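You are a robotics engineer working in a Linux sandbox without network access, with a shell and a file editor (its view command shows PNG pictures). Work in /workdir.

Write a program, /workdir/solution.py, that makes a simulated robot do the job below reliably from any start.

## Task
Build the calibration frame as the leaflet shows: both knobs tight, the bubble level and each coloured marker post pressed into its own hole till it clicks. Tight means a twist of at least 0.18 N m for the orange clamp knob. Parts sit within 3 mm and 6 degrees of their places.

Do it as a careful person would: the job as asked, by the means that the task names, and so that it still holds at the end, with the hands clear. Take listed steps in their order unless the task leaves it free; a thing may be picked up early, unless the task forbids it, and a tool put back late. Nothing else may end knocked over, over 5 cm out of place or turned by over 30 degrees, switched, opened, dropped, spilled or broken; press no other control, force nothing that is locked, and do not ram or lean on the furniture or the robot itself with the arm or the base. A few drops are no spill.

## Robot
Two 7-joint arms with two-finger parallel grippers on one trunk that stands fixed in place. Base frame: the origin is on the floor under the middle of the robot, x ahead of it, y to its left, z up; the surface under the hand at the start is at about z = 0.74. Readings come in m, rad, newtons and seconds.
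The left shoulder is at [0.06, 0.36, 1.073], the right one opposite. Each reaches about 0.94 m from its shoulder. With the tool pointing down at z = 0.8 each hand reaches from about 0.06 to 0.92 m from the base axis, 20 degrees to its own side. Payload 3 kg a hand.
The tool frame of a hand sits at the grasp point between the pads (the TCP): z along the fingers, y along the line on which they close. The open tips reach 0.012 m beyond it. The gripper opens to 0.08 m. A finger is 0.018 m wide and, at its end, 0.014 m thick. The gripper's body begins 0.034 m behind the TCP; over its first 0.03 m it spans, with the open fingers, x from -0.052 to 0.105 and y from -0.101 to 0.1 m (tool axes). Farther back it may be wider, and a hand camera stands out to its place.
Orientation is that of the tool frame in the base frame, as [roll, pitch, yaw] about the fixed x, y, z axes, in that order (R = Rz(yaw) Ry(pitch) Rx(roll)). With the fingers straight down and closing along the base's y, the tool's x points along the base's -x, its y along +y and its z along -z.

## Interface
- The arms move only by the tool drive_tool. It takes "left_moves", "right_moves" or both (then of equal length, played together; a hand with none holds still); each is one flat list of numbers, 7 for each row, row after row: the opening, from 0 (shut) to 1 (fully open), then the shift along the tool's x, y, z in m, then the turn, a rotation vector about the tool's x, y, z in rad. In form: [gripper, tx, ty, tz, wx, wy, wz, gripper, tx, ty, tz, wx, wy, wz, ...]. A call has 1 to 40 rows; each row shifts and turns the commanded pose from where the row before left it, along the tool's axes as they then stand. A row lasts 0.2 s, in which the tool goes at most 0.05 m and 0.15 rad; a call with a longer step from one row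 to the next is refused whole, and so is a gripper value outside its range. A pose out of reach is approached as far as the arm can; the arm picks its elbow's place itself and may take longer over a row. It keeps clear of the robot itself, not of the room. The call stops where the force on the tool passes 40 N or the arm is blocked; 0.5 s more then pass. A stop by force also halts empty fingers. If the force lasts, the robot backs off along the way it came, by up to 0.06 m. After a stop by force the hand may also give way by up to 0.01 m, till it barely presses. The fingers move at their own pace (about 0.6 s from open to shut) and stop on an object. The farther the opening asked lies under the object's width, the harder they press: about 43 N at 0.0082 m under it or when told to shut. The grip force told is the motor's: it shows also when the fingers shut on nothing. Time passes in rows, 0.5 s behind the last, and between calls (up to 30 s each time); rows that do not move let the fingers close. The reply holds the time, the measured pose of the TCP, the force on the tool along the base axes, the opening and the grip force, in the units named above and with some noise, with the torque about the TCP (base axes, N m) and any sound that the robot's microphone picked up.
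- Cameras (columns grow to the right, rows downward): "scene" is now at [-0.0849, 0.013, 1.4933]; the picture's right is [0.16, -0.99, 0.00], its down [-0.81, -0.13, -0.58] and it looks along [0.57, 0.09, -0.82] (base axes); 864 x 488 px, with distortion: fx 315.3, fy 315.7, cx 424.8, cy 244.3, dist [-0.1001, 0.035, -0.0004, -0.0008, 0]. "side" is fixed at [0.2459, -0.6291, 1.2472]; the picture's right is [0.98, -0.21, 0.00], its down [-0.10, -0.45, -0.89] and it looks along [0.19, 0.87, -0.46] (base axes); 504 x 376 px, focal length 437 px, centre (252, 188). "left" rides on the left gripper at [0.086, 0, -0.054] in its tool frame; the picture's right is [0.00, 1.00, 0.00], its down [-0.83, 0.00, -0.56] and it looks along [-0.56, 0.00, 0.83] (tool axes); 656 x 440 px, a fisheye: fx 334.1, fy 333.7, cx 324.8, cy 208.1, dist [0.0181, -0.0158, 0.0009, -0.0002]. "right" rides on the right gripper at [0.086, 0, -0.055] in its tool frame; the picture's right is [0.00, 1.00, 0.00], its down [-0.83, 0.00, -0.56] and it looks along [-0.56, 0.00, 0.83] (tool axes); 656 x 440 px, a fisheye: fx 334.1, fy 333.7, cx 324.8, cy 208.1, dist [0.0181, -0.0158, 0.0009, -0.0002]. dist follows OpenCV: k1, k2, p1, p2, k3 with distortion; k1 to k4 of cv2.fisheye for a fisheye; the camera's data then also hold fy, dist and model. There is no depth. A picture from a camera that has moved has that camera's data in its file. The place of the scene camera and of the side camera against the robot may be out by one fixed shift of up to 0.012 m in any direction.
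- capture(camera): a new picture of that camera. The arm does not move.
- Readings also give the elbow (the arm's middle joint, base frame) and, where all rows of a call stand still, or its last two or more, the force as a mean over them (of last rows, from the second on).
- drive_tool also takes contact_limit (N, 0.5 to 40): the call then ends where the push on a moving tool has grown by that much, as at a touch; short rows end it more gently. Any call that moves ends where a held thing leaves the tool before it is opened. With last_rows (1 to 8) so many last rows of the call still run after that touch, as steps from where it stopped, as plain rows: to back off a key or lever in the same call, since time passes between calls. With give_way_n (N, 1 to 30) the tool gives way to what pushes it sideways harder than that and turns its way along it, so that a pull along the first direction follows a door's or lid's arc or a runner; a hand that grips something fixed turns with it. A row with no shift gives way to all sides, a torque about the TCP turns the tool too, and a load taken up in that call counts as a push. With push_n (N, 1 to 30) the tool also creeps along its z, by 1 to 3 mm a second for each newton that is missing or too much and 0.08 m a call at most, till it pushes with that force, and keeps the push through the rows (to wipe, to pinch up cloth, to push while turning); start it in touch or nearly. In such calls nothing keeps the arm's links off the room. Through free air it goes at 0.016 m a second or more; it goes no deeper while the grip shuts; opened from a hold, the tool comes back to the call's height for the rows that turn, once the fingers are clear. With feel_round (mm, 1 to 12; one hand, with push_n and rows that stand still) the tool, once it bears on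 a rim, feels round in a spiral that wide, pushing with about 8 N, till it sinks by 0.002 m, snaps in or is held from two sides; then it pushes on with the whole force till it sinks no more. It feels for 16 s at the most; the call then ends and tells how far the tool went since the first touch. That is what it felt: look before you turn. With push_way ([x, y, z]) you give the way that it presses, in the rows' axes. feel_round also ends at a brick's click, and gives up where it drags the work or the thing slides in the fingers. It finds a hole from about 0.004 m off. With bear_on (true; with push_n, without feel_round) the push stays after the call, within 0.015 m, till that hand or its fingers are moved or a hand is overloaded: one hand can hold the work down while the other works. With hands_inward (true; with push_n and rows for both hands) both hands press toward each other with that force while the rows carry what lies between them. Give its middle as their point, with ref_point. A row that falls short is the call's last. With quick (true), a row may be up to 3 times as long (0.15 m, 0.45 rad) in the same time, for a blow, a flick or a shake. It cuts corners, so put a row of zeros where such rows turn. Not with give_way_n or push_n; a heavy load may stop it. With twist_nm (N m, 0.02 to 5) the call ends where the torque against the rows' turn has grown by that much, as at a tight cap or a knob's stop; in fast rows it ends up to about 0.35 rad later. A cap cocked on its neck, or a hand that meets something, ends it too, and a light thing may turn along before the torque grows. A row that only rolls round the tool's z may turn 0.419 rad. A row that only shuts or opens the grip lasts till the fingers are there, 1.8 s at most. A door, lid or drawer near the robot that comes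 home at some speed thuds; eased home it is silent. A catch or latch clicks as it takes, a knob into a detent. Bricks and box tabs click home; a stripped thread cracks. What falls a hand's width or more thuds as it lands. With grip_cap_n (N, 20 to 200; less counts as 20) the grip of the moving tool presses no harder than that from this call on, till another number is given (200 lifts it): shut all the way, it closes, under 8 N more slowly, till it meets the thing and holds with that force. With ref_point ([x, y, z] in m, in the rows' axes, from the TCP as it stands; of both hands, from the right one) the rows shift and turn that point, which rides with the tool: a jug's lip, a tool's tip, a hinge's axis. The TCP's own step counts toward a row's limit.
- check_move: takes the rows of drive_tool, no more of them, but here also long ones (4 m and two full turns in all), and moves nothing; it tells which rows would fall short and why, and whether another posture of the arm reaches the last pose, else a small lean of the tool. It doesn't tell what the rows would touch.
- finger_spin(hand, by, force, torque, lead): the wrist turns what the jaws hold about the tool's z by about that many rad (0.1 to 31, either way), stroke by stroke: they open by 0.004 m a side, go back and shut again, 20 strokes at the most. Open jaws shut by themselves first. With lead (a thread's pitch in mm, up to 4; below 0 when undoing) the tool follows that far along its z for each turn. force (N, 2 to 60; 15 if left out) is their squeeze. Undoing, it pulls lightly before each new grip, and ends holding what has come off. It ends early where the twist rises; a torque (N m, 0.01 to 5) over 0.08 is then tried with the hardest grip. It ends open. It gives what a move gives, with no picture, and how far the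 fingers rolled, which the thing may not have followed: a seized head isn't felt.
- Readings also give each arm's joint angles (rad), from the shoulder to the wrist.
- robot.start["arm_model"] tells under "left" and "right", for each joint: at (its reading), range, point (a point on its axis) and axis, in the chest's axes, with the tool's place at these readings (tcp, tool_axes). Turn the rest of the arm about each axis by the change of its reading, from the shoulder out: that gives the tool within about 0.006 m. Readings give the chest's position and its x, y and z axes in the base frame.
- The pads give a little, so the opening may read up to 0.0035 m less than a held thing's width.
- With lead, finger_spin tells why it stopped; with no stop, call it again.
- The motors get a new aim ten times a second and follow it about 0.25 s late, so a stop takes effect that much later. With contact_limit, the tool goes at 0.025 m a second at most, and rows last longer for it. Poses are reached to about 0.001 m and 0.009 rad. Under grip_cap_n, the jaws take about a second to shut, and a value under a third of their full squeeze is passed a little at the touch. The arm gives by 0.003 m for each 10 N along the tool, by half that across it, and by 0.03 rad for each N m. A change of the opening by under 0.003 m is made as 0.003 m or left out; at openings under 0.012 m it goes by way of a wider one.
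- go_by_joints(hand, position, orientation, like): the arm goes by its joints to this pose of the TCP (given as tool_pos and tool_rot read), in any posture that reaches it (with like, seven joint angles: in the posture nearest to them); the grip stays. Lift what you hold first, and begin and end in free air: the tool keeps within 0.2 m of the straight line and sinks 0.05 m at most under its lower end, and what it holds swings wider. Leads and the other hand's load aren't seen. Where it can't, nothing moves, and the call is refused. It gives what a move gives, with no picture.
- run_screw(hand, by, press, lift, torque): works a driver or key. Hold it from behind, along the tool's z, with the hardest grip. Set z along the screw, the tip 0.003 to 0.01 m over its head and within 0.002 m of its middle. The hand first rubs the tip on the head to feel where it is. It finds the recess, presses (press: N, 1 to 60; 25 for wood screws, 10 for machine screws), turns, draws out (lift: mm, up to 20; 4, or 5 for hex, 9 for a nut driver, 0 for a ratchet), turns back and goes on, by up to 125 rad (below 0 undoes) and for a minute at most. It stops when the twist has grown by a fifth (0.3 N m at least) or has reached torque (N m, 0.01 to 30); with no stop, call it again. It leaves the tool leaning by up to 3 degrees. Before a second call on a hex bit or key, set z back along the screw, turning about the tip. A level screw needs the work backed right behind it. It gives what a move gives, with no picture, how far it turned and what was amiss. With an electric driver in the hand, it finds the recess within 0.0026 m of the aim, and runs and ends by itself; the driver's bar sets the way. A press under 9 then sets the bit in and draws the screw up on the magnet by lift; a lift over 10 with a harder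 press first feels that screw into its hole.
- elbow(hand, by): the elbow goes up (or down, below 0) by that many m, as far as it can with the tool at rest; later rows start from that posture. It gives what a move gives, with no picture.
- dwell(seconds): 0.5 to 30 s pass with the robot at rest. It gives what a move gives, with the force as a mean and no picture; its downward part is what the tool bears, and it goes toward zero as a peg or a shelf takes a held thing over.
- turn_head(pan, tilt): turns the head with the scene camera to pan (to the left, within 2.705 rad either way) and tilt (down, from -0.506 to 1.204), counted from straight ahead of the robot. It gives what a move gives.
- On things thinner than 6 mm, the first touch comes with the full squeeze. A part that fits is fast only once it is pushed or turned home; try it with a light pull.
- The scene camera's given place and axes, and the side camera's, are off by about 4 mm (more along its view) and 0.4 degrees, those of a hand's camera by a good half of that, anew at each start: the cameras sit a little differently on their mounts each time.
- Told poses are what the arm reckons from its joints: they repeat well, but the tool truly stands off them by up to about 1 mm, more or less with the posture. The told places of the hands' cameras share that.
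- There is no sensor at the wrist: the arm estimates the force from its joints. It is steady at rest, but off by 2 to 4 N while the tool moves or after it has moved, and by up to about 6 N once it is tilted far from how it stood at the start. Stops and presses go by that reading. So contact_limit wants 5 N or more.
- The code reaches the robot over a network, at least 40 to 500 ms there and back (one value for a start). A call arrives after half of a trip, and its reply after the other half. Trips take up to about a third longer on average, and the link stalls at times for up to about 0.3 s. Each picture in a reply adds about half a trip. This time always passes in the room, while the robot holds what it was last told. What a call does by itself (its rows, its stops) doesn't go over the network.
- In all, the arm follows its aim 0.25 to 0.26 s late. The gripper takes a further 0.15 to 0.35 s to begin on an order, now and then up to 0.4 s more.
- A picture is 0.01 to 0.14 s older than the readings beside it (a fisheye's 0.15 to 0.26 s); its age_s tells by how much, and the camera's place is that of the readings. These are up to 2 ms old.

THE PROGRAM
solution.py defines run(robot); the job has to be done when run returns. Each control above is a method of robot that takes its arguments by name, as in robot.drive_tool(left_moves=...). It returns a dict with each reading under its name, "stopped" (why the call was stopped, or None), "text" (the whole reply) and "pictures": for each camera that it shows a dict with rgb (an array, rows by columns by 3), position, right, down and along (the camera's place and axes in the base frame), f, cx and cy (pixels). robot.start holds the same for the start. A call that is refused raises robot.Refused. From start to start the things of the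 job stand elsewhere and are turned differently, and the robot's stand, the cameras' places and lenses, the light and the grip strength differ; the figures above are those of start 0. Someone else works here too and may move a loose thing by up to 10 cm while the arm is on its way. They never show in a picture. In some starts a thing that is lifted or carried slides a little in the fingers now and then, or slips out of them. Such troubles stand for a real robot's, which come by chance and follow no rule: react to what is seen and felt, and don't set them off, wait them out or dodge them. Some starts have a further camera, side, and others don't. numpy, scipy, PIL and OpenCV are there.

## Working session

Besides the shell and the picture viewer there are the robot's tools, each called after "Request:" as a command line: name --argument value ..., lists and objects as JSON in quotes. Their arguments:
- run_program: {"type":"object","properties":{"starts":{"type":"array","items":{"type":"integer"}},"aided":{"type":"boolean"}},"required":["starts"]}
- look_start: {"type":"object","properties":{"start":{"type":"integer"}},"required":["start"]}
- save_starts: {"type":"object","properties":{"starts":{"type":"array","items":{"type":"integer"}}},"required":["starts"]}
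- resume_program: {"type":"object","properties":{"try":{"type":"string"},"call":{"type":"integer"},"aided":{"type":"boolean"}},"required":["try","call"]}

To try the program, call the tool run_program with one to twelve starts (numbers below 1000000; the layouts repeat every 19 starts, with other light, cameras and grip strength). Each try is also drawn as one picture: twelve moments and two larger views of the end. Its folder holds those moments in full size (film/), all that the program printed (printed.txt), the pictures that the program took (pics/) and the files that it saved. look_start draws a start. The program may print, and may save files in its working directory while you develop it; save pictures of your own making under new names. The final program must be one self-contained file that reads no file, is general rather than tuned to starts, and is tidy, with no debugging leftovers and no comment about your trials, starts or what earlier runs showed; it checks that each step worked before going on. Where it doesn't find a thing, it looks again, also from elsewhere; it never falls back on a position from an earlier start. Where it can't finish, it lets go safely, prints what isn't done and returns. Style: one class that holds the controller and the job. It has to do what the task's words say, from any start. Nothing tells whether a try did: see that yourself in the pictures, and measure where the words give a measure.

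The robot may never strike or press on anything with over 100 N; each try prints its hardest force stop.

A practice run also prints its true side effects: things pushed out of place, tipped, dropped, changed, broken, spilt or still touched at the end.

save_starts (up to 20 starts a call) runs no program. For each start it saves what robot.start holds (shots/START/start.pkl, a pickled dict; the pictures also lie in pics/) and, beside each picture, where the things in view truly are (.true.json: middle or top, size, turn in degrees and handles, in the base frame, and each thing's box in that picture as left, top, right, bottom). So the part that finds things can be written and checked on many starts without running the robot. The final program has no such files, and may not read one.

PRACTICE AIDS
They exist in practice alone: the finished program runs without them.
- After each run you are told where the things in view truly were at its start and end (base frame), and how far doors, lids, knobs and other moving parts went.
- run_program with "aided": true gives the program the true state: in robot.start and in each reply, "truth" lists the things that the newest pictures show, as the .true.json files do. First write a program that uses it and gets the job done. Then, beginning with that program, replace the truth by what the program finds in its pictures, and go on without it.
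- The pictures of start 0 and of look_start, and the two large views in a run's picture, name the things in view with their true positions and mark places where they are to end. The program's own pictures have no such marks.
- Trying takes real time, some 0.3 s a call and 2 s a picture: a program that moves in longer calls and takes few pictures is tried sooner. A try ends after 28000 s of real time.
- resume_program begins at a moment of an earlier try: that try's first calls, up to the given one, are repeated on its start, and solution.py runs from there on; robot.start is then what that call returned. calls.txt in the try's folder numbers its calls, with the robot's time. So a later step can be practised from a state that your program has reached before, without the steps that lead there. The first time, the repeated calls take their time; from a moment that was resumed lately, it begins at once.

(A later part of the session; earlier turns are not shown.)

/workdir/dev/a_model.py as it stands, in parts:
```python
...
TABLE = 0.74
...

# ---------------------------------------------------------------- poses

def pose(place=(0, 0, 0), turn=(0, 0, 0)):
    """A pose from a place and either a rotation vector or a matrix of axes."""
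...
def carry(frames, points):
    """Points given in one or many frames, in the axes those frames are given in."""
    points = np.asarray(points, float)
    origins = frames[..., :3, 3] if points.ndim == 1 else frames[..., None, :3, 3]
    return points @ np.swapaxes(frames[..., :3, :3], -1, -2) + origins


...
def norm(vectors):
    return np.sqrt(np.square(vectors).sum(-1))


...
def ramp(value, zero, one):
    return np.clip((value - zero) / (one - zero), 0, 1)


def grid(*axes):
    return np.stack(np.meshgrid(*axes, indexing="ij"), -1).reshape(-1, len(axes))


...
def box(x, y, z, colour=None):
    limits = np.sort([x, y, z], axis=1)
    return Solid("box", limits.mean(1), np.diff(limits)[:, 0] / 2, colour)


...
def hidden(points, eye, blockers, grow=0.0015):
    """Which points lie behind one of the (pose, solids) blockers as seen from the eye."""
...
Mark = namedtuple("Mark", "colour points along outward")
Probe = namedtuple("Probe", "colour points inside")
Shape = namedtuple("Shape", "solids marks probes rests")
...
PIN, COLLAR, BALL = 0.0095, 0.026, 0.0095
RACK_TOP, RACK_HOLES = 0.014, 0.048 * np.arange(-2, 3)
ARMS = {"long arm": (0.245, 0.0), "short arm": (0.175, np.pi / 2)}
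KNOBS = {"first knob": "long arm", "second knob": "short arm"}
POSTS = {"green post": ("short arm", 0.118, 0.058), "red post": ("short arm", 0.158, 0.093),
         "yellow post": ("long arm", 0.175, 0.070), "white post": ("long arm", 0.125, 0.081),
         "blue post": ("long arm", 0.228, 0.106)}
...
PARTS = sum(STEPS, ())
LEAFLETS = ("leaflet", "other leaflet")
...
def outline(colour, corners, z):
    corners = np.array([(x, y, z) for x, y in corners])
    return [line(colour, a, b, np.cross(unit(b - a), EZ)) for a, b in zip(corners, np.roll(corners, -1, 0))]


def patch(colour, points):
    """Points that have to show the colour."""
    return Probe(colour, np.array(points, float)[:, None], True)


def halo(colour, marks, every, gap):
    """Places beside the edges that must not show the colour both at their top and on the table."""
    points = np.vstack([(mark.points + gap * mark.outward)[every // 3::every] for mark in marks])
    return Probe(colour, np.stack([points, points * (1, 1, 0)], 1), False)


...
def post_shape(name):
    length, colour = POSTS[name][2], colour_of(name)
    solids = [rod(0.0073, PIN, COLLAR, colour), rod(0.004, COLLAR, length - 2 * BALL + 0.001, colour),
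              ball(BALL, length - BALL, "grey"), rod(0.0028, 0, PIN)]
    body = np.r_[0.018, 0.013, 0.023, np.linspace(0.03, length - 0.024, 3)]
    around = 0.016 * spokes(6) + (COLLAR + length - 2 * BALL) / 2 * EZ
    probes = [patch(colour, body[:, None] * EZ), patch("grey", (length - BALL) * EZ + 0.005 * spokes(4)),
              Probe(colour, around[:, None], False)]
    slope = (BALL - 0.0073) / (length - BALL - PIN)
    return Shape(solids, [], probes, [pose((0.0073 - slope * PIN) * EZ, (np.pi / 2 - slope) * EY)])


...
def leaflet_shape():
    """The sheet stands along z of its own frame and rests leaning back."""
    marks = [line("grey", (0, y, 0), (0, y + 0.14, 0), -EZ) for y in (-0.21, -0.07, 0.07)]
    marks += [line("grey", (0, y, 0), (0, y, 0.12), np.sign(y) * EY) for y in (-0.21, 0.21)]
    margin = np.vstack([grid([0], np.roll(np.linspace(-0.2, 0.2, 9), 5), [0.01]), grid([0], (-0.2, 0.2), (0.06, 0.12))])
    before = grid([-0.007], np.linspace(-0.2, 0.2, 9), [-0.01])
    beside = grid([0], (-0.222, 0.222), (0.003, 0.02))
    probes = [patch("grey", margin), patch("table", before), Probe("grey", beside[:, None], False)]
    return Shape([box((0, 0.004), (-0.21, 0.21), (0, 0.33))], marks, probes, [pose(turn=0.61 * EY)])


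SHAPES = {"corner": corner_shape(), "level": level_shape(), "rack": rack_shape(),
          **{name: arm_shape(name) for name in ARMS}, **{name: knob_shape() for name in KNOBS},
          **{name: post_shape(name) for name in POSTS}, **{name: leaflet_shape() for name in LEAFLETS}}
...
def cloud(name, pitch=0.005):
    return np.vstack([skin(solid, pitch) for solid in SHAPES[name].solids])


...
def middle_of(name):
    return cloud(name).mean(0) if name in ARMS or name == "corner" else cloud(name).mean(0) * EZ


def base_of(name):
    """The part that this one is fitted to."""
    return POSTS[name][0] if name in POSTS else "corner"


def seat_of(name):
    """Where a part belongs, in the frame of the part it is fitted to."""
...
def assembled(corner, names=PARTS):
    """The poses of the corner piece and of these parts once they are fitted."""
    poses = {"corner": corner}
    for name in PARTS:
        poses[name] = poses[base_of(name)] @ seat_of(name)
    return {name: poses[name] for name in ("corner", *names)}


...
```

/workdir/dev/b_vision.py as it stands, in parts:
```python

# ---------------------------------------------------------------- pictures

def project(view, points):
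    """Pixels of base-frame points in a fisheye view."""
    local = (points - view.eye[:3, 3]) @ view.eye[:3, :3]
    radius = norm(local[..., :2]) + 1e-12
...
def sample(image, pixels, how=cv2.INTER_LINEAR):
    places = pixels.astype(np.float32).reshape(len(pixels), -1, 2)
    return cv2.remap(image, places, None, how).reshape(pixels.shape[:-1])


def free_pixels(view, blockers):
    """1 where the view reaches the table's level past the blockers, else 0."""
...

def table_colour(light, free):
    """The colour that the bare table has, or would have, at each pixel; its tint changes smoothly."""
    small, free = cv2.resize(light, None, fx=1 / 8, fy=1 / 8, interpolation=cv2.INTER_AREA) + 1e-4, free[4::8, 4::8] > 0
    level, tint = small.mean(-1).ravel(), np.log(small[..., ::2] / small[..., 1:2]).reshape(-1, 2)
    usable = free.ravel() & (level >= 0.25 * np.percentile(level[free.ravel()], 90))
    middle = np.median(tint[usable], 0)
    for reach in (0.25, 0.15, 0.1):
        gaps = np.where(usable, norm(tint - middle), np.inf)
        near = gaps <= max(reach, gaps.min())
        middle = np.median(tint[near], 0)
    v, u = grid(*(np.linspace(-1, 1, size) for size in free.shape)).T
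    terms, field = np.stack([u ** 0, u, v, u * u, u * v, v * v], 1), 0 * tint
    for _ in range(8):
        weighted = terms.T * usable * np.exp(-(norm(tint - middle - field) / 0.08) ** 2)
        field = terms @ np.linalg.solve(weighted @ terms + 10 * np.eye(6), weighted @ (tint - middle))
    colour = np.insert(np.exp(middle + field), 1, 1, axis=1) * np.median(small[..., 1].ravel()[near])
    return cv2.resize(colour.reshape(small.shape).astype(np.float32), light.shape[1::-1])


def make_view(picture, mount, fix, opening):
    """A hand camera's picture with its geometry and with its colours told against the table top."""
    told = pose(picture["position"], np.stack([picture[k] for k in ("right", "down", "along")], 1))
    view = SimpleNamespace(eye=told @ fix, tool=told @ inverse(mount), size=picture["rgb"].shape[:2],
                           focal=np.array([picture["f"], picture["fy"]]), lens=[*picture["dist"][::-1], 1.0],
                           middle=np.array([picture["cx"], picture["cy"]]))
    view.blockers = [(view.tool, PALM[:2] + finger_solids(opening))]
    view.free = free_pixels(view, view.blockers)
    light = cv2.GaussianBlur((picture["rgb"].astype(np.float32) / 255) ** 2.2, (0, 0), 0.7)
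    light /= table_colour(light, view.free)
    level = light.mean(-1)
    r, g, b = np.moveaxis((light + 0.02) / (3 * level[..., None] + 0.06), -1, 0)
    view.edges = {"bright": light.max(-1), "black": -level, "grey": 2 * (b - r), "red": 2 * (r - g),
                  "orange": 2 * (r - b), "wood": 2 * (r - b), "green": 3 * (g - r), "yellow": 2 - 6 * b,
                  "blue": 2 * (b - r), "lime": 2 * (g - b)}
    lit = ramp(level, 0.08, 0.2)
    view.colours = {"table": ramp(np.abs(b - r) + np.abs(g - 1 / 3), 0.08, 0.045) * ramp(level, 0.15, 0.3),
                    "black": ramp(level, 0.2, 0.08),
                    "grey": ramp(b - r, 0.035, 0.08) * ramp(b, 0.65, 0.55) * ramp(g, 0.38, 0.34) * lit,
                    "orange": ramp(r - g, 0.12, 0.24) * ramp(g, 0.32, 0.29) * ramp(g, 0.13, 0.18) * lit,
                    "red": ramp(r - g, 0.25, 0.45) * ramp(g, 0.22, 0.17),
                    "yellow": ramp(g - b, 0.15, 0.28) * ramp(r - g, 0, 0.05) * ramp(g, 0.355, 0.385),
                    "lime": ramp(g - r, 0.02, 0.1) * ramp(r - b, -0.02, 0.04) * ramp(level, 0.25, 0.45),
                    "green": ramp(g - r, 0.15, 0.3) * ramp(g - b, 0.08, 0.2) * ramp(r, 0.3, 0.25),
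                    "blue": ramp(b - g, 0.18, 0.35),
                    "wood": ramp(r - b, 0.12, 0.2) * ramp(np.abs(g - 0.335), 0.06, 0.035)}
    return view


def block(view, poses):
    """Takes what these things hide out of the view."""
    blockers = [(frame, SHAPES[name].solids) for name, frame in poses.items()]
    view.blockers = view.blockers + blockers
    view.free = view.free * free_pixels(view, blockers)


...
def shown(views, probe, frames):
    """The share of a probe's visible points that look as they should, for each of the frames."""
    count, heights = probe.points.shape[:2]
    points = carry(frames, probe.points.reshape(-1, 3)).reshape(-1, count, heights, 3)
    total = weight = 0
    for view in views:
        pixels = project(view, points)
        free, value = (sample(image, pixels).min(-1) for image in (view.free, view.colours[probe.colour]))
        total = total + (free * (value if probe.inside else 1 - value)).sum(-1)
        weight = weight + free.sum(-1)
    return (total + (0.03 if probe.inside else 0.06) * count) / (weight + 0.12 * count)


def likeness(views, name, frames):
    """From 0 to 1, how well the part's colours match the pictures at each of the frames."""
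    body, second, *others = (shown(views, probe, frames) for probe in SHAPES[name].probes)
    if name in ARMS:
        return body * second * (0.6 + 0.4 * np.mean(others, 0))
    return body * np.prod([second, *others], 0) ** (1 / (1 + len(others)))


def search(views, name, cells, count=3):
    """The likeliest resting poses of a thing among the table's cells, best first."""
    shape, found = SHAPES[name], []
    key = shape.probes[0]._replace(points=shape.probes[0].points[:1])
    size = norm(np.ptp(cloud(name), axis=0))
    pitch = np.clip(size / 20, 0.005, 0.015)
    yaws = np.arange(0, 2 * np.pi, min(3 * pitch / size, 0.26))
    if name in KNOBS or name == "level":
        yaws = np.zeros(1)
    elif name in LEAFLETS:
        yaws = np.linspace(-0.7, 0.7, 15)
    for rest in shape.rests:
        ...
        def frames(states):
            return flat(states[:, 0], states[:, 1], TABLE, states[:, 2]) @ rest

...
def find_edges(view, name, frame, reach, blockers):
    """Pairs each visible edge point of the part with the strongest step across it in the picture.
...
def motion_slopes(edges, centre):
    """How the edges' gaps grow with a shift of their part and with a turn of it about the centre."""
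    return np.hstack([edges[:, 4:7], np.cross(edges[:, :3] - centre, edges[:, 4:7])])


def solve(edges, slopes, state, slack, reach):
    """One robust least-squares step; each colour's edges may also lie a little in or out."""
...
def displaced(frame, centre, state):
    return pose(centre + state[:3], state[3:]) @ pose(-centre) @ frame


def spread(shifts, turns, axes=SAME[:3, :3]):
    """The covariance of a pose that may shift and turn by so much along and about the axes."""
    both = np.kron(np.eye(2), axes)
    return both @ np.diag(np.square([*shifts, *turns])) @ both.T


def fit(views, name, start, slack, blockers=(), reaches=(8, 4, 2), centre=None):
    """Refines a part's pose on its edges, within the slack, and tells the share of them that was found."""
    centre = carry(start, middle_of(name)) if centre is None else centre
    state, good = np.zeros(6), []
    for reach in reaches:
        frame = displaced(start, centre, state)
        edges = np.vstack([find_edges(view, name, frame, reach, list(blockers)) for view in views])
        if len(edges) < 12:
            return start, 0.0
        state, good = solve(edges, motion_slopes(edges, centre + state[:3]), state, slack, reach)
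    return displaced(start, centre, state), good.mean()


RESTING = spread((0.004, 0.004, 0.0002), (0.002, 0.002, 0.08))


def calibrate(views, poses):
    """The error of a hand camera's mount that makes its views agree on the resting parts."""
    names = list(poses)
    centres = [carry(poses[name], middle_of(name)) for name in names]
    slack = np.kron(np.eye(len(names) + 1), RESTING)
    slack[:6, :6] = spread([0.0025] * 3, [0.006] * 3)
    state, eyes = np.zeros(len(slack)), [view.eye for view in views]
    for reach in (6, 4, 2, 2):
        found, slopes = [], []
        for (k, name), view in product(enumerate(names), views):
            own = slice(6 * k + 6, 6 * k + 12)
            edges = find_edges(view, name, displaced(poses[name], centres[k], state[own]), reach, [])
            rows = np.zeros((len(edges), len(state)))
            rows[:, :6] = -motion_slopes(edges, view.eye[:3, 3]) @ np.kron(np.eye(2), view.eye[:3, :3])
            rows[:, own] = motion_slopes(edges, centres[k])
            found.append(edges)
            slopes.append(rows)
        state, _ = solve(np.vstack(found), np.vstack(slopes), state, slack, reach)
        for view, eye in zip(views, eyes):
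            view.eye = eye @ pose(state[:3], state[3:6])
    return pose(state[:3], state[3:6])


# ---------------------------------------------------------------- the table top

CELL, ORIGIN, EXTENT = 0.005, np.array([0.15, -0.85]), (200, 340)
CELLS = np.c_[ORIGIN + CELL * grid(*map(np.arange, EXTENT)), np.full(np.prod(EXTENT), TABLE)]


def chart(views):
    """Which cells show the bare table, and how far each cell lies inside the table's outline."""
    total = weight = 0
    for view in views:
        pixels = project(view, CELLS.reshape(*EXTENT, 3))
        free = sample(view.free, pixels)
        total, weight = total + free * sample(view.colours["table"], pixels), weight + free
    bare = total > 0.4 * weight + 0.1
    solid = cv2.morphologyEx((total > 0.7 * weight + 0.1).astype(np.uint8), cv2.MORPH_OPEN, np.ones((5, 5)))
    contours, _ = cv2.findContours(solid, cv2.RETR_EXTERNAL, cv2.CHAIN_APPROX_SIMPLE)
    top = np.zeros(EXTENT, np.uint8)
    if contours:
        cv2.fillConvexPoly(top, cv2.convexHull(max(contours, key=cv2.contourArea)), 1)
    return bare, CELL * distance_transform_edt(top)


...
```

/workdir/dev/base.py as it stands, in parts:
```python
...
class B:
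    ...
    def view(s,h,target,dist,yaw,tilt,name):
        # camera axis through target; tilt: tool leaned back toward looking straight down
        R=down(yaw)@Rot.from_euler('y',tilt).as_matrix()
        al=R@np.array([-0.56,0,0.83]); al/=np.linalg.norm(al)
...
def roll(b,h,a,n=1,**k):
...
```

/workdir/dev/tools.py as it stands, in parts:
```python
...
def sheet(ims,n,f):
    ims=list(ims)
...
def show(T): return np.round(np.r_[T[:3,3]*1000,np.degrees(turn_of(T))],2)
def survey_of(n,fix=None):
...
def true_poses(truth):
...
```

View /workdir/pics/x.png

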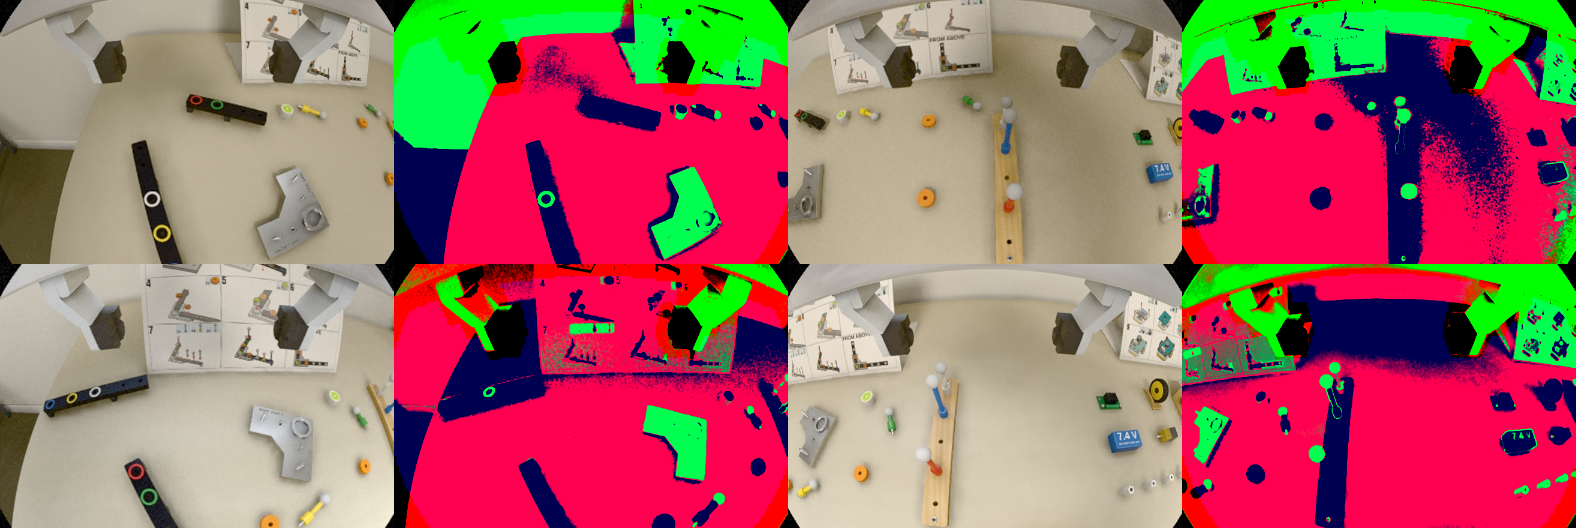

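```bash
cd /workdir; python - <<'E'
s=open('dev/b_vision.py').read()
a=s.index('def table_colour'); b=s.index('def make_view')
s=s[:a]+'''def table_colour(pixels):
    """The commonest colour among the brighter pixels."""
    pixels = pixels[pixels.mean(1) >= 0.25 * np.percentile(pixels.mean(1), 90)] + 1e-4
    tint = np.log(pixels[:, ::2] / pixels[:, 1:2])
    middle = np.median(tint, 0)
    for reach in (0.25, 0.15, 0.1):
        gaps = norm(tint - middle)
        near = gaps <= max(reach, gaps.min())
        middle = np.median(tint[near], 0)
    return np.median(pixels[near], 0)


'''+s[b:]
s=s.replace("light /= table_colour(light, view.free)","light /= table_colour(light[::4, ::4][view.free[::4, ::4] > 0])")
s=s.replace('''"table": ramp(np.abs(b - r) + np.abs(g - 1 / 3), 0.08, 0.045) * ramp(level, 0.15, 0.3),''','''"table": ramp(np.abs(b - r + 0.045) + np.abs(g - 1 / 3), 0.125, 0.09) * ramp(level, 0.12, 0.25),''')
s=s.replace('''        free, value = (sample(image, pixels).min(-1) for image in (view.free, view.colours[probe.colour]))
        total = total + (free * (value if probe.inside else 1 - value)).sum(-1)
        weight = weight + free.sum(-1)
    return (total + (0.03 if probe.inside else 0.06) * count) / (weight + 0.12 * count)
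''','''        if probe.test == "step":
            value = ramp(sample(view.edges[probe.colour], pixels) @ (1, -1), 0.03, 0.09)
        else:
            value = sample(view.colours[probe.colour], pixels).min(-1)
        free = sample(view.free, pixels).min(-1)
        total = total + (free * (1 - value if probe.test == "lacks" else value)).sum(-1)
        weight = weight + free.sum(-1)
    return (total + (0.06 if probe.test == "lacks" else 0.03) * count) / (weight + 0.12 * count)
''')
open('dev/b_vision.py','w').write(s)
s=open('dev/a_model.py').read()
s=s.replace('"colour points inside")','"colour points test")')
s=s.replace("[:, None], True)",'[:, None], "has")').replace("(1, 1, 0)], 1), False)",'(1, 1, 0)], 1), "lacks")').replace("around[:, None], False)",'around[:, None], "lacks")')
a=s.index("    margin = np.vstack"); b=s.index("    return Shape([box((0, 0.004)")
s=s[:a]+'''    foot = grid([0], np.roll(np.linspace(-0.2, 0.2, 11), 6), [0.01])
    flank = grid([0], (-0.2, 0.2), (0.01, 0.04, 0.07))
    before = foot - (0.007, 0, 0.02)
    probes = [Probe("grey", np.stack([foot, before], 1), "step"), patch("table", before),
              Probe("grey", np.stack([flank, flank * (1, 1.11, 1)], 1), "step")]
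'''+s[b:]
open('dev/a_model.py','w').write(s)
E
grep -n "inside" dev/a_model.py dev/b_vision.py | head -20
cat > dev/t4.py <<'E'
exec(open('/workdir/dev/tools.py').read())
import time
ims=[]
for n in map(int,sys.argv[2:]):
    t0=time.time(); vs,truth=survey_of(n); P=true_poses(truth); t1=time.time()
    bare,depth=chart(vs); cells=CELLS[(depth.ravel()>0)&(CELLS[:,0]<1.0)]
    ims.append(np.dstack([bare*255,(depth>0)*120,bare*0]).astype('uint8')[::-1,::-1])
    out=[]
    for name in ['leaflet']:
        t=time.time(); fr=search(vs,name,CELLS[CELLS[:,0]>0.5],6); r=[]
        for f in fr:
            g,q=fit(vs,name,f,RESTING); L=likeness(vs,name,g[None])[0]
            r.append('%.2f/%.2f %s'%(L,q,np.round(g[:2,3],2)))
        print(n,name.ljust(11),'%.1fs'%(time.time()-t),np.round(P['leaflet'][:2,3],2) if 'leaflet' in P else None,'  '.join(r))
sheet(ims,3,'chart'+sys.argv[1])
E
python dev/t4.py a 0 1 2 3 4 5 > /tmp/a.txt & python dev/t4.py b 6 7 8 9 10 11 > /tmp/b.txt; wait; cat /tmp/a.txt /tmp/b.txt; python -c "
import cv2,numpy as np
cv2.imwrite('pics/chart.png',np.vstack([cv2.imread('pics/charta.png'),cv2.imread('pics/chartb.png')]))"
```

```text
dev/a_model.py:143:    """Distance of points from the solid, zero inside it."""
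dev/a_model.py:185:    """A level arc with the colour inside it, or outside it if side is -1."""
dev/b_vision.py:219:        inside = (pixels > 4).all(1) & (pixels < np.array(view.size[::-1]) - 5).all(1)
dev/b_vision.py:220:        inside &= norm(pixels - view.middle) < 1.02 * view.focal[0]
dev/b_vision.py:222:                          np.full(len(best), list(view.edges).index(mark.colour))][inside])
dev/b_vision.py:300:    """Which cells show the bare table, and how far each cell lies inside the table's outline."""
0 leaflet     0.6s [0.73 0.11] 0.91/0.57 [0.74 0.1 ]  0.91/0.57 [0.74 0.11]  0.85/0.82 [ 0.71 -0.8 ]  0.35/0.65 [ 0.71 -0.84]  0.32/0.44 [0.74 0.22]  0.39/0.56 [ 0.71 -0.74]
1 leaflet     0.6s [ 0.84 -0.06] 0.87/0.45 [ 0.84 -0.06]  0.87/0.45 [ 0.84 -0.06]  0.29/0.49 [ 1.08 -0.56]  0.31/0.49 [ 1.08 -0.56]  0.37/0.47 [ 1.08 -0.48]  0.39/0.25 [ 0.79 -0.84]
2 leaflet     0.6s [0.85 0.1 ] 0.97/0.59 [0.85 0.1 ]  0.52/0.74 [ 1.13 -0.54]  0.39/0.75 [ 1.13 -0.56]  0.48/0.50 [ 0.86 -0.85]  0.39/0.59 [ 1.13 -0.31]  0.30/0.38 [0.84 0.22]
3 leaflet     0.6s None 0.84/0.72 [0.9  0.21]  0.80/0.80 [ 0.91 -0.75]  0.49/0.70 [ 0.91 -0.82]  0.83/0.69 [0.9  0.21]  0.38/0.47 [0.92 0.32]  0.45/0.61 [ 0.91 -0.69]
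4 leaflet     0.6s [ 0.88 -0.09] 0.94/0.72 [ 0.88 -0.1 ]  0.53/0.58 [ 0.85 -0.84]  0.35/0.21 [ 0.76 -0.86]  0.39/0.66 [ 1.12 -0.54]  0.38/0.23 [ 0.82 -0.81]  0.08/0.54 [ 1.13 -0.71]
5 leaflet     0.6s [0.76 0.13] 0.93/0.60 [0.76 0.13]  0.94/0.76 [ 0.76 -0.8 ]  0.48/0.57 [ 0.76 -0.84]  0.94/0.74 [ 0.76 -0.81]  0.25/0.45 [0.77 0.24]  0.40/0.51 [ 0.76 -0.75]
6 leaflet     0.6s None 0.97/0.53 [0.92 0.08]  0.82/0.75 [ 0.91 -0.86]  0.82/0.72 [ 0.91 -0.86]  0.27/0.61 [ 0.91 -0.8 ]  0.37/0.25 [ 0.85 -0.87]  0.35/0.23 [ 0.57 -0.81]
7 leaflet     0.6s [0.8  0.17] 0.86/0.49 [0.8  0.18]  0.89/0.78 [ 0.8  -0.79]  0.89/0.79 [ 0.8  -0.79]  0.59/0.62 [ 0.8  -0.86]  0.45/0.52 [ 1.07 -0.42]  0.39/0.29 [ 0.74 -0.78]
8 leaflet     0.6s [0.75 0.14] 0.87/0.66 [0.75 0.14]  0.90/0.88 [ 0.8 -0.8]  0.90/0.88 [ 0.8 -0.8]  0.30/0.69 [ 1.08 -0.45]  0.38/0.24 [ 0.76 -0.77]  0.44/0.34 [ 0.75 -0.79]
9 leaflet     0.6s None 0.89/0.55 [ 0.89 -0.14]  0.89/0.54 [ 0.89 -0.14]  0.39/0.57 [ 0.91 -0.85]  0.40/0.25 [ 0.58 -0.85]  0.41/0.25 [ 0.86 -0.86]  0.29/0.39 [ 0.89 -0.34]
10 leaflet     0.6s [ 0.82 -0.05] 0.95/0.64 [ 0.82 -0.05]  0.23/0.60 [ 1.08 -0.62]  0.29/0.50 [ 0.81 -0.11]  0.21/0.44 [ 0.8  -0.24]  0.31/0.24 [ 0.6  -0.82]  0.23/0.42 [0.83 0.07]
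11 leaflet     0.6s None 0.95/0.71 [ 0.9  -0.06]  0.86/0.84 [ 0.91 -0.85]  0.41/0.30 [ 0.87 -0.83]  0.33/0.21 [ 0.57 -0.81]  0.24/0.61 [ 0.91 -0.77]  0.23/0.45 [0.91 0.06]
```

View /workdir/pics/chart.png

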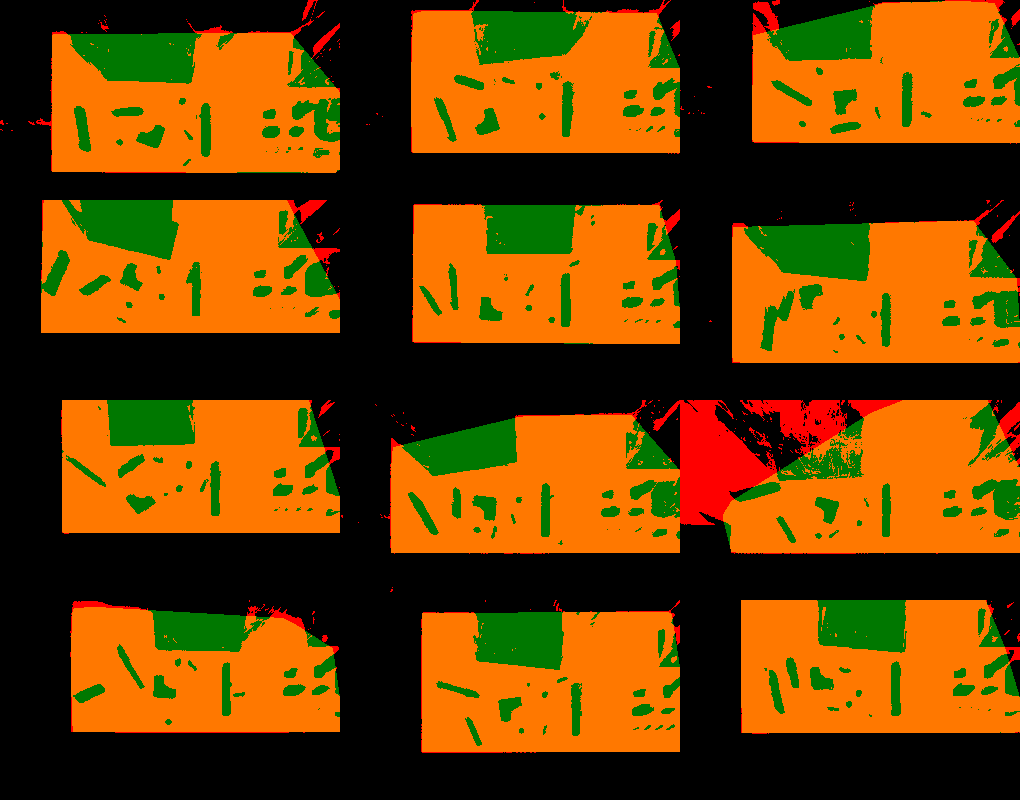

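```bash
cd /workdir; python - <<'E'
s=open('dev/b_vision.py').read()
a=s.index('def calibrate')
s=s[:a]+'''def rated(views, name, start, blockers=()):
    """A resting thing's pose refined from the start, with a score from 0 to 1."""
    frame, share = fit(views, name, start, RESTING, blockers)
    return likeness(views, name, frame[None])[0] * (0.6 + 0.4 * ramp(share, 0.15, 0.5)), frame


def find(views, name, cells, others=()):
    """The best resting pose of a thing among the cells and apart from the others, or None."""
    apart = 0.25 if name in LEAFLETS else 0.02
    for other in others:
        cells = cells[norm(cells[:, :2] - other[:2, 3]) > apart]
    found = [rated(views, name, frame) for frame in search(views, name, cells)]
    found = [entry for entry in found if all(norm(entry[1][:3, 3] - other[:3, 3]) > apart for other in others)]
    score, frame = max(found, key=lambda entry: entry[0], default=(0, None))
    return frame if score > 0.45 else None


'''+s[a:]
s=s.replace('''    shape, found = SHAPES[name], []
''','''    shape, found = SHAPES[name], []
''')
open('dev/b_vision.py','w').write(s)
E
cat > dev/t6.py <<'E'
exec(open('/workdir/dev/tools.py').read())
import time
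for n in map(int,sys.argv[1:]):
    vs,truth=survey_of(n); P=true_poses(truth)
    bare,depth=chart(vs); cells=CELLS[(depth.ravel()>0)&(CELLS[:,0]<1.0)]
    F={}
    for name in ['corner','long arm','short arm','first knob','second knob','level']:
        F[name]=find(vs,name,cells,[F['first knob']] if name=='second knob' else [])
    if norm(P['first knob'][:3,3]-F['first knob'][:3,3])>0.02: P['first knob'],P['second knob']=P['second knob'],P['first knob']
    for h in HANDS:
        v=[x for x in vs if x.side==h]
        def rep():
            r=[(k,*fit(v,k,F[k],RESTING)) for k in F]
            return ' '.join('%+.1f,%+.1f/%.2f'%(*(1000*(carry(f,middle_of(k))-carry(P[k],middle_of(k)))[:2]),q) for k,f,q in r)
        a=rep(); t=time.time(); fix=calibrate(v,F); t=time.time()-t
        print(n,h[0],show(fix),'%.1fs'%t,'|',rep())
E
python dev/t6.py 0 1 2 3 4 5 > /tmp/a.txt & python dev/t6.py 6 7 8 9 10 11 > /tmp/b.txt; wait; cat /tmp/a.txt /tmp/b.txt
```

```text
0 l [ 2.62  1.25  0.74 -0.05 -0.01 -0.34] 0.5s | +1.3,-0.2/0.76 +0.9,-0.1/0.92 +0.9,+0.1/0.96 +2.0,-0.6/0.89 +1.6,+0.1/0.78 +1.6,-0.8/1.00
0 r [-1.09 -0.68  0.36 -0.24  0.06 -0.08] 1.1s | +1.1,-0.8/0.83 +0.9,+0.9/0.73 +1.1,+0.5/0.68 +2.1,+0.4/0.81 +2.0,+2.0/0.89 +1.7,+0.1/1.00
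1 l [-1.08 -0.3   2.11  0.09  0.14  0.1 ] 0.8s | +304.1,-943.4/0.55 +0.4,-0.6/0.97 +0.3,-1.3/0.92 +1.6,-2.6/0.93 +2.2,-2.7/0.89 +0.9,-1.4/1.00
1 r [ 0.27  0.29  1.4  -0.24  0.02 -0.  ] 0.2s | +306.0,-942.9/0.48 -0.5,-2.7/0.80 -0.8,-2.5/0.74 +0.5,-0.8/0.80 +0.5,-1.2/0.84 -0.3,-1.3/1.00
6 l [-0.96 -0.03 -4.91 -0.21  0.02  0.23] 0.4s | +0.8,+0.3/0.91 +1.4,+0.9/0.90 +1.1,+1.0/0.87 +1.5,+0.2/0.87 +2.8,-0.1/0.95 +1.0,+0.8/1.00
6 r [-2.77 -0.03  4.08 -0.03  0.08  0.15] 1.0s | -1.2,-1.1/0.92 +1.1,+2.5/0.54 -7.9,-0.8/0.57 -0.0,+0.7/0.83 +1.2,+0.4/0.88 -0.4,+1.1/1.00
7 l [-0.47  1.52  5.94 -0.15  0.01 -0.16] 0.4s | +0.7,+1.7/0.92 +0.4,+1.0/0.97 +0.9,+1.5/0.91 +0.7,+1.5/0.78 +1.0,+0.6/0.88 +1.5,+1.1/1.00
7 r [-2.05  2.45 -3.33 -0.24 -0.1   0.12] 0.3s | -1.7,+0.5/0.85 -1.5,-0.1/0.90 -0.4,+1.3/0.51 -0.6,+2.4/0.95 -1.0,+1.0/0.89 -0.2,+1.5/1.00
8 l [ 0.77  1.38  6.97 -0.07  0.13 -0.21] 0.2s | -1.7,+0.2/0.86 -1.4,+0.4/0.86 -0.9,+0.2/0.97 -0.9,-0.2/0.82 -0.7,+0.2/0.77 -0.7,+0.1/1.00
8 r [-2.45  2.05 -1.74 -0.13  0.22  0.14] 0.2s | -1.4,-2.5/0.78 -0.4,-0.6/0.83 -0.1,-0.7/0.77 -0.7,-0.9/0.81 +0.2,+0.1/0.94 -0.3,-1.4/1.00
9 l [-2.95 -0.42 -0.73  0.08  0.08 -0.23] 0.2s | -1.2,-0.2/0.83 -0.6,-0.2/0.91 -0.4,-0.5/0.84 +0.6,-0.4/0.90 -1.1,-0.8/0.74 -0.1,-2.3/0.96
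9 r [ 2.72  0.13 -2.95 -0.04  0.    0.3 ] 0.2s | +0.1,-0.9/0.91 +0.8,-0.2/0.92 -3.3,-1.8/0.48 +1.9,-0.7/0.90 +0.2,-0.8/0.78 +0.4,-1.1/0.93
10 l [-0.37 -1.99 -1.52 -0.17  0.03  0.05] 0.2s | +0.3,-0.4/0.93 +0.1,-0.2/0.97 -0.6,+0.2/0.95 -0.1,-0.3/0.80 +0.3,-1.8/0.88 -0.3,-0.5/1.00
10 r [ 1.22  0.38 -4.09  0.19 -0.08  0.24] 0.2s | +0.5,+0.8/0.89 -0.1,+1.5/0.75 -1.0,+1.2/0.80 +0.2,+1.3/0.80 +0.2,+1.3/0.79 +0.3,+1.2/1.00
11 l [ 0.5  -0.45  1.57 -0.24 -0.04  0.16] 0.2s | -0.5,+0.6/0.91 +0.4,+1.2/0.96 +0.3,+0.4/0.92 +0.8,+0.4/0.83 +1.7,+0.6/0.89 +0.9,+0.6/1.00
11 r [ 0.84  1.23  4.54 -0.18 -0.2   0.3 ] 0.2s | -0.3,-0.0/0.89 +1.8,+2.6/0.75 +1.3,+3.1/0.60 +0.5,+0.7/0.81 +1.2,+1.0/0.78 +0.2,+0.8/1.00Traceback (most recent call last):
  File "/workdir/dev/t6.py", line 15, in <module>
    a=rep(); t=time.time(); fix=calibrate(v,F); t=time.time()-t
  File "/workdir/dev/t6.py", line 13, in rep
    r=[(k,*fit(v,k,F[k],RESTING)) for k in F]
           ~~~^^^^^^^^^^^^^^^^^^
  File "<string>", line 598, in fit
  File "<string>", line 60, in carry
TypeError: 'NoneType' object is not subscriptable
```

```bash
cd /workdir; cat runs/*/printed.txt | grep -o "\['.*\]$" | sed 's/[0-9.]\+/N/g' | sort | uniq -c | sort -rn | cut -c1-330 | head -40
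```

```text
     25 ['stops so far: N, the hardest at N N']
      4 ['fingers rolled: N', 'strokes: N', 'stopped: the jaws are shut, and hold nothing']
      3 ['stopped in row N (left hand): the force on the tool changed by as much as was asked']
      2 ['the left tool went since the first touch: [-N, N, -N]', 'stopped in row N (left hand): it sank and bears again, or is held from two sides; the commanded pose is now the measured one']
      2 ['the left tool went since the first touch: [-N, N, -N]', 'stopped in row N (left hand): it sank and bears again, or is held from two sides']
      2 ['heard: snap']
      2 ['fingers rolled: N', 'strokes: N']
      2 ['fingers rolled: N', 'strokes: N', 'stopped: the twist at the wrist rose to the torque asked for']
      1 ['the left tool went since the first touch: [-N, N, N]']
      1 ['stopped in row N (left hand): the held thing left the tool; the commanded pose is now the measured one']
      1 ['pictures'][c]
```

```bash
cd /workdir; python - <<'E'
s=open('dev/b_vision.py').read()

a=s.index('def make_view'); b=s.index('    view = SimpleNamespace')
s=s[:a]+'''def eye_of(picture):
    return pose(picture["position"], np.stack([picture[key] for key in ("right", "down", "along")], 1))


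def make_view(picture, mount, fix, opening):
    """A hand camera's picture with its geometry and with its colours told against the table top."""
    told = eye_of(picture)
'''+s[b:]

a=s.index('def block('); b=s.index('def search(')
s=s[:a]+'''def solids_of(poses, without=None):
    return [(frame, SHAPES[name].solids) for name, frame in poses.items() if name != without]


def masked(views, poses):
    """The views without the pixels that these things cover."""
    return [changed(view, free=view.free * free_pixels(view, solids_of(poses))) for view in views]


# ---------------------------------------------------------------- searching by colour

def shown(views, probe, frames, blockers=()):
    """The share of a probe's visible points that look as they should, for each of the frames."""
    count, heights = probe.points.shape[:2]
    points = carry(frames, probe.points.reshape(-1, 3)).reshape(-1, count, heights, 3)
    total = weight = 0
    for view in views:
        pixels = project(view, points)
        if probe.test == "step":
            value = ramp(sample(view.edges[probe.colour], pixels) @ (1, -1), 0.03, 0.09)
        else:
            value = sample(view.colours[probe.colour], pixels).min(-1)
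        free = (sample(view.free, pixels) * ~hidden(points, view.eye[:3, 3], blockers, 0.001)).min(-1)
        total = total + (free * (1 - value if probe.test == "lacks" else value)).sum(-1)
        weight = weight + free.sum(-1)
    return (total + (0.06 if probe.test == "lacks" else 0.03) * count) / (weight + 0.12 * count)


def likeness(views, name, frames, others=None):
    """From 0 to 1, how well the part's colours match the pictures at each of the frames."""
    blockers = solids_of(others or {}, name)
    body, second, *rest = (shown(views, probe, frames, blockers) for probe in SHAPES[name].probes)
    if name in ARMS:
        return body * second * (0.6 + 0.4 * np.mean(rest, 0))
    return body * np.prod([second, *rest], 0) ** (1 / (1 + len(rest)))


'''+s[b:]

a=s.index('def fit(views'); b=s.index('def calibrate')
s=s[:a]+'''RESTING = spread((0.004, 0.004, 0.0002), (0.002, 0.002, 0.08))


def fit(views, parts, others, slack=RESTING, centre=None, reaches=(10, 5, 3, 2)):
    """Moves the parts as one onto their edges; gives a score from 0 to 1 and their new poses."""
    if centre is None:
        centre = np.mean([carry(frame, middle_of(name)) for name, frame in parts.items()], 0)
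    state, good, poses = np.zeros(6), [False], parts
    for reach in reaches:
        edges = np.vstack([find_edges(view, name, frame, reach, solids_of(others | poses, name))
                           for view in views for name, frame in poses.items()])
        if len(edges) < 12:
            break
        state, good = solve(edges, motion_slopes(edges, centre + state[:3]), state, slack, reach)
        poses = {name: displaced(frame, centre, state) for name, frame in parts.items()}
    colours = max(likeness(views, name, frame[None], others | poses)[0] for name, frame in poses.items())
    return colours * (0.4 + 0.6 * ramp(np.mean(good), 0.1, 0.7)), poses


def best_fit(views, name, starts, others, **options):
    """The score and pose of the best among the fits from these starts."""
    fits = [fit(views, {name: start}, others, **options) for start in starts]
    score, poses = max(fits, key=lambda entry: entry[0], default=(0, {}))
    return score, poses.get(name)


def find(views, name, cells, others):
    """The pose of a thing that rests among these cells, clear of the others, or None."""
    score, frame = best_fit(views, name, search(masked(views, others), name, cells), others)
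    return frame if score > FOUND else None


'''+s[b:]
s=s.replace('''    slack[:6, :6] = spread([0.0025] * 3, [0.006] * 3)''','''    slack[:6, :6] = spread((0.0025, 0.0025, 0.005), [0.006] * 3)''')
s=s.replace('''            edges = find_edges(view, name, displaced(poses[name], centres[k], state[own]), reach, [])''','''            edges = find_edges(view, name, displaced(poses[name], centres[k], state[own]), reach, solids_of(poses, name))''')
s=s.replace('''# ---------------------------------------------------------------- pictures
''','''# ---------------------------------------------------------------- pictures

FOUND = 0.42

''')
a=s.index('def chart(views)')
s=s[:a]+'''def bare_share(views):
    """For each cell, the share of the views that show bare table there; NaN where none shows it."""
    total = weight = 0
    for view in views:
        pixels = project(view, CELLS.reshape(*EXTENT, 3))
        free = sample(view.free, pixels)
        total, weight = total + free * sample(view.colours["table"], pixels), weight + free
    return total / np.where(weight > 0.5, weight, np.nan)


def opened(mask, size):
    return cv2.morphologyEx(mask.astype(np.uint8), cv2.MORPH_OPEN, np.ones((size, size)))


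def table_depth(views):
    """How far each cell lies inside the table's outline."""
    contours, _ = cv2.findContours(opened(bare_share(views) > 0.7, 5), cv2.RETR_EXTERNAL, cv2.CHAIN_APPROX_SIMPLE)
    top = np.zeros(EXTENT, np.uint8)
    if contours:
        cv2.fillConvexPoly(top, cv2.convexHull(max(contours, key=cv2.contourArea)), 1)
    return CELL * distance_transform_edt(top)


def cell_of(points, pitch=CELL):
    index = np.rint((points[..., :2] - ORIGIN) / pitch).astype(int)
    return tuple(np.clip(index[..., axis], 0, round(EXTENT[axis] * CELL / pitch) - 1) for axis in (0, 1))


def distances(poses, above=0.0):
    """For each cell, how far it is from whatever of these things stands higher than so much."""
    empty = np.ones(EXTENT, bool)
    empty[0, 0] = False
    for name, frame in poses.items():
        points = carry(frame, cloud(name))
        empty[cell_of(points[points[:, 2] > TABLE + above])] = False
    return CELL * distance_transform_edt(empty)


def take_stock(views, fitted):
    """Everything the views show: the things' poses, the parts still fitted, the table and clutter."""
    poses, depth = {}, table_depth(views)
    cells = CELLS[(depth.ravel() > 0) & (CELLS[:, 0] < 1.0) & (CELLS[:, 1] > -0.62)]
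    scene = SimpleNamespace(poses=poses, fitted=[], depth=depth)
    for name in (*LEAFLETS, "rack", "corner"):
        frame = find(views, name, CELLS[CELLS[:, 0] > 0.5] if name in LEAFLETS else cells, poses)
        if frame is not None:
            poses[name] = frame
    for name in PARTS:
        seats = [poses[base_of(name)] @ seat_of(name)] if name in fitted and base_of(name) in poses else []
        holes = [poses["rack"] @ pose((x, 0, RACK_TOP - PIN)) for x in RACK_HOLES if name in POSTS and "rack" in poses]
        expected = assembled(poses["corner"], fitted) if "corner" in poses else {}
        for starts in (seats, holes):
            score, frame = best_fit(views, name, starts, expected | poses, reaches=(4, 2))
            if score > FOUND and name not in poses:
                poses[name] = frame
                scene.fitted += [name] * (starts is seats)
    for name in PARTS:
        frame = None if name in poses else find(views, name, cells, poses)
        if frame is not None:
            poses[name] = frame
    scene.clutter = opened((bare_share(masked(views, poses)) < 0.3) & (depth > 0.02) & (distances(poses) > 0.025), 3)
    return scene
'''
open('dev/b_vision.py','w').write(s)
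s=open('dev/a_model.py').read()
s=s.replace('''# ---------------------------------------------------------------- poses
''','''def changed(record, **values):
    return SimpleNamespace(**vars(record) | values)


# ---------------------------------------------------------------- poses
''')
open('dev/a_model.py','w').write(s)
E
cat > dev/t6.py <<'E'
exec(open('/workdir/dev/tools.py').read())
import time
_bf=best_fit; log={}
def best_fit(views,name,starts,others,**k):
    r=_bf(views,name,starts,others,**k)
    if r[0]: log.setdefault(name,[]).append(round(float(r[0]),2))
    return r
ims=[]
for n in map(int,sys.argv[2:]):
    vs,truth=survey_of(n); P=true_poses(truth); log.clear(); t=time.time()
    sc=take_stock(vs,[]); F=sc.poses; t=time.time()-t
    if norm(P['first knob'][:3,3]-F['first knob'][:3,3])>0.02: P['first knob'],P['second knob']=P['second knob'],P['first knob']
    print(n,'%.0fs'%t,' '.join('%s%s%s'%(k[:3],str(log.get(k)).replace(' ','').replace('0.','.'),'' if k not in F else '?' if k not in P else '%.0f'%(1000*norm((carry(F[k],middle_of(k))-carry(P[k],middle_of(k)))))) for k in SHAPES))
    ims.append(np.dstack([sc.clutter*255,(sc.depth>0)*120,(distances(F)==0)*255]).astype('uint8')[::-1,::-1])
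    pickle.dump(sc,open('/tmp/scene%d.pkl'%n,'wb'))
sheet(ims,3,'chart'+sys.argv[1])
E
python dev/t6.py a 0 1 2 3 4 5 > /tmp/a.txt & python dev/t6.py b 6 7 8 9 10 11 > /tmp/b.txt; wait; cat /tmp/a.txt /tmp/b.txt; python -c "
import cv2,numpy as np
cv2.imwrite('pics/chart.png',np.vstack([cv2.imread('pics/charta.png'),cv2.imread('pics/chartb.png')]))"
```

```text
0 16s cor[.73]1 lev[.89]1 rac[.88]1 lon[.78]2 sho[.8]2 fir[.85]1 sec[.8]1 gre[.0,.82]1 red[.62]1 yel[.0,.71]2 whi[.17,.4] blu[.52]1 lea[.85]908 oth[.81]?
1 15s cor[.81]1 lev[.76]2 rac[.67]2 lon[.81]1 sho[.78]2 fir[.78]1 sec[.71]3 gre[.0,.57]3 red[.79]2 yel[.02,.6]1 whi[.18,.34] blu[.83]2 lea[.65]4 oth[.43]?
2 14s cor[.68]3 lev[.82]4 rac[.63]3 lon[.63]4 sho[.7]4 fir[.83]3 sec[.75]3 gre[.0,.68]2 red[.63]2 yel[.01,.61]3 whi[.21,.39] blu[.46]2 lea[.88]2 oth[.62]?
3 15s cor[.87]2 lev[.83]1 rac[.7]2 lon[.78]2 sho[.71]1 fir[.94]1 sec[.9]2 gre[.0,.75]5 red[.67]1 yel[.01,.68]4 whi[.39,.36] blu[.71]3 lea[.84]? oth[.81]?
4 14s cor[.6]2 lev[.81]4 rac[.59]4 lon[.82]2 sho[.81]3 fir[.76]2 sec[.75]2 gre[.0,.69]5 red[.67]3 yel[.02,.59]3 whi[.44]4 blu[.67]3 lea[.94]4 oth[.76]?
5 15s cor[.86]2 lev[.81]2 rac[.74]2 lon[.73]2 sho[.77]1 fir[.86]2 sec[.73]1 gre[.0,.73]2 red[.79]2 yel[.02,.64]1 whi[.43]3 blu[.77]3 lea[.94]924 oth[.84]?
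6 15s cor[.85]3 lev[.97]5 rac[.63]2 lon[.51]2 sho[.7]4 fir[.9]4 sec[.9]4 gre[.0,.65]4 red[.79]4 yel[.0,.68]4 whi[.4,.38] blu[.89]4 lea[.82]? oth[.81]?
7 15s cor[.64]3 lev[.56]3 rac[.56]4 lon[.49]4 sho[.54]2 fir[.69]3 sec[.55]3 gre[.0,.64]5 red[.51]4 yel[.02,.67]5 whi[.25,.3] blu[.45]4 lea[.89]984 oth[.63]?
8 15s cor[.64]6 lev[.72]5 rac[.58]4 lon[.56]3 sho[.45]5 fir[.72]4 sec[.69]4 gre[.0,.59]5 red[.43]3 yel[.02,.74]5 whi[.12,.12] blu[.45]3 lea[.9]950 oth[.83]?
9 15s cor[.72]3 lev[.94]3 rac[.81]3 lon[.56]1 sho[.54]2 fir[.92]2 sec[.52]2 gre[.0,.77]2 red[.72]3 yel[.02,.73]1 whi[.14,.09] blu[.84]2 lea[.75]? oth[.81]?
10 13s cor[.95]1 lev[.98]1 rac[.84]2 lon[.75]1 sho[.86]1 fir[.98]1 sec[.95]1 gre[.0,.85]2 red[.81]2 yel[.03,.72]1 whi[.42,.35] blu[.87]2 lea[.89]2 oth[.44]?
11 14s cor[.72]2 lev[.89]2 rac[.83]2 lon[.83]2 sho[.77]1 fir[.89]2 sec[.82]1 gre[.0,.76]3 red[.81]2 yel[.01,.68]1 whi[.39,.43]797 blu[.86]2 lea[.95]? oth[.93]?
```

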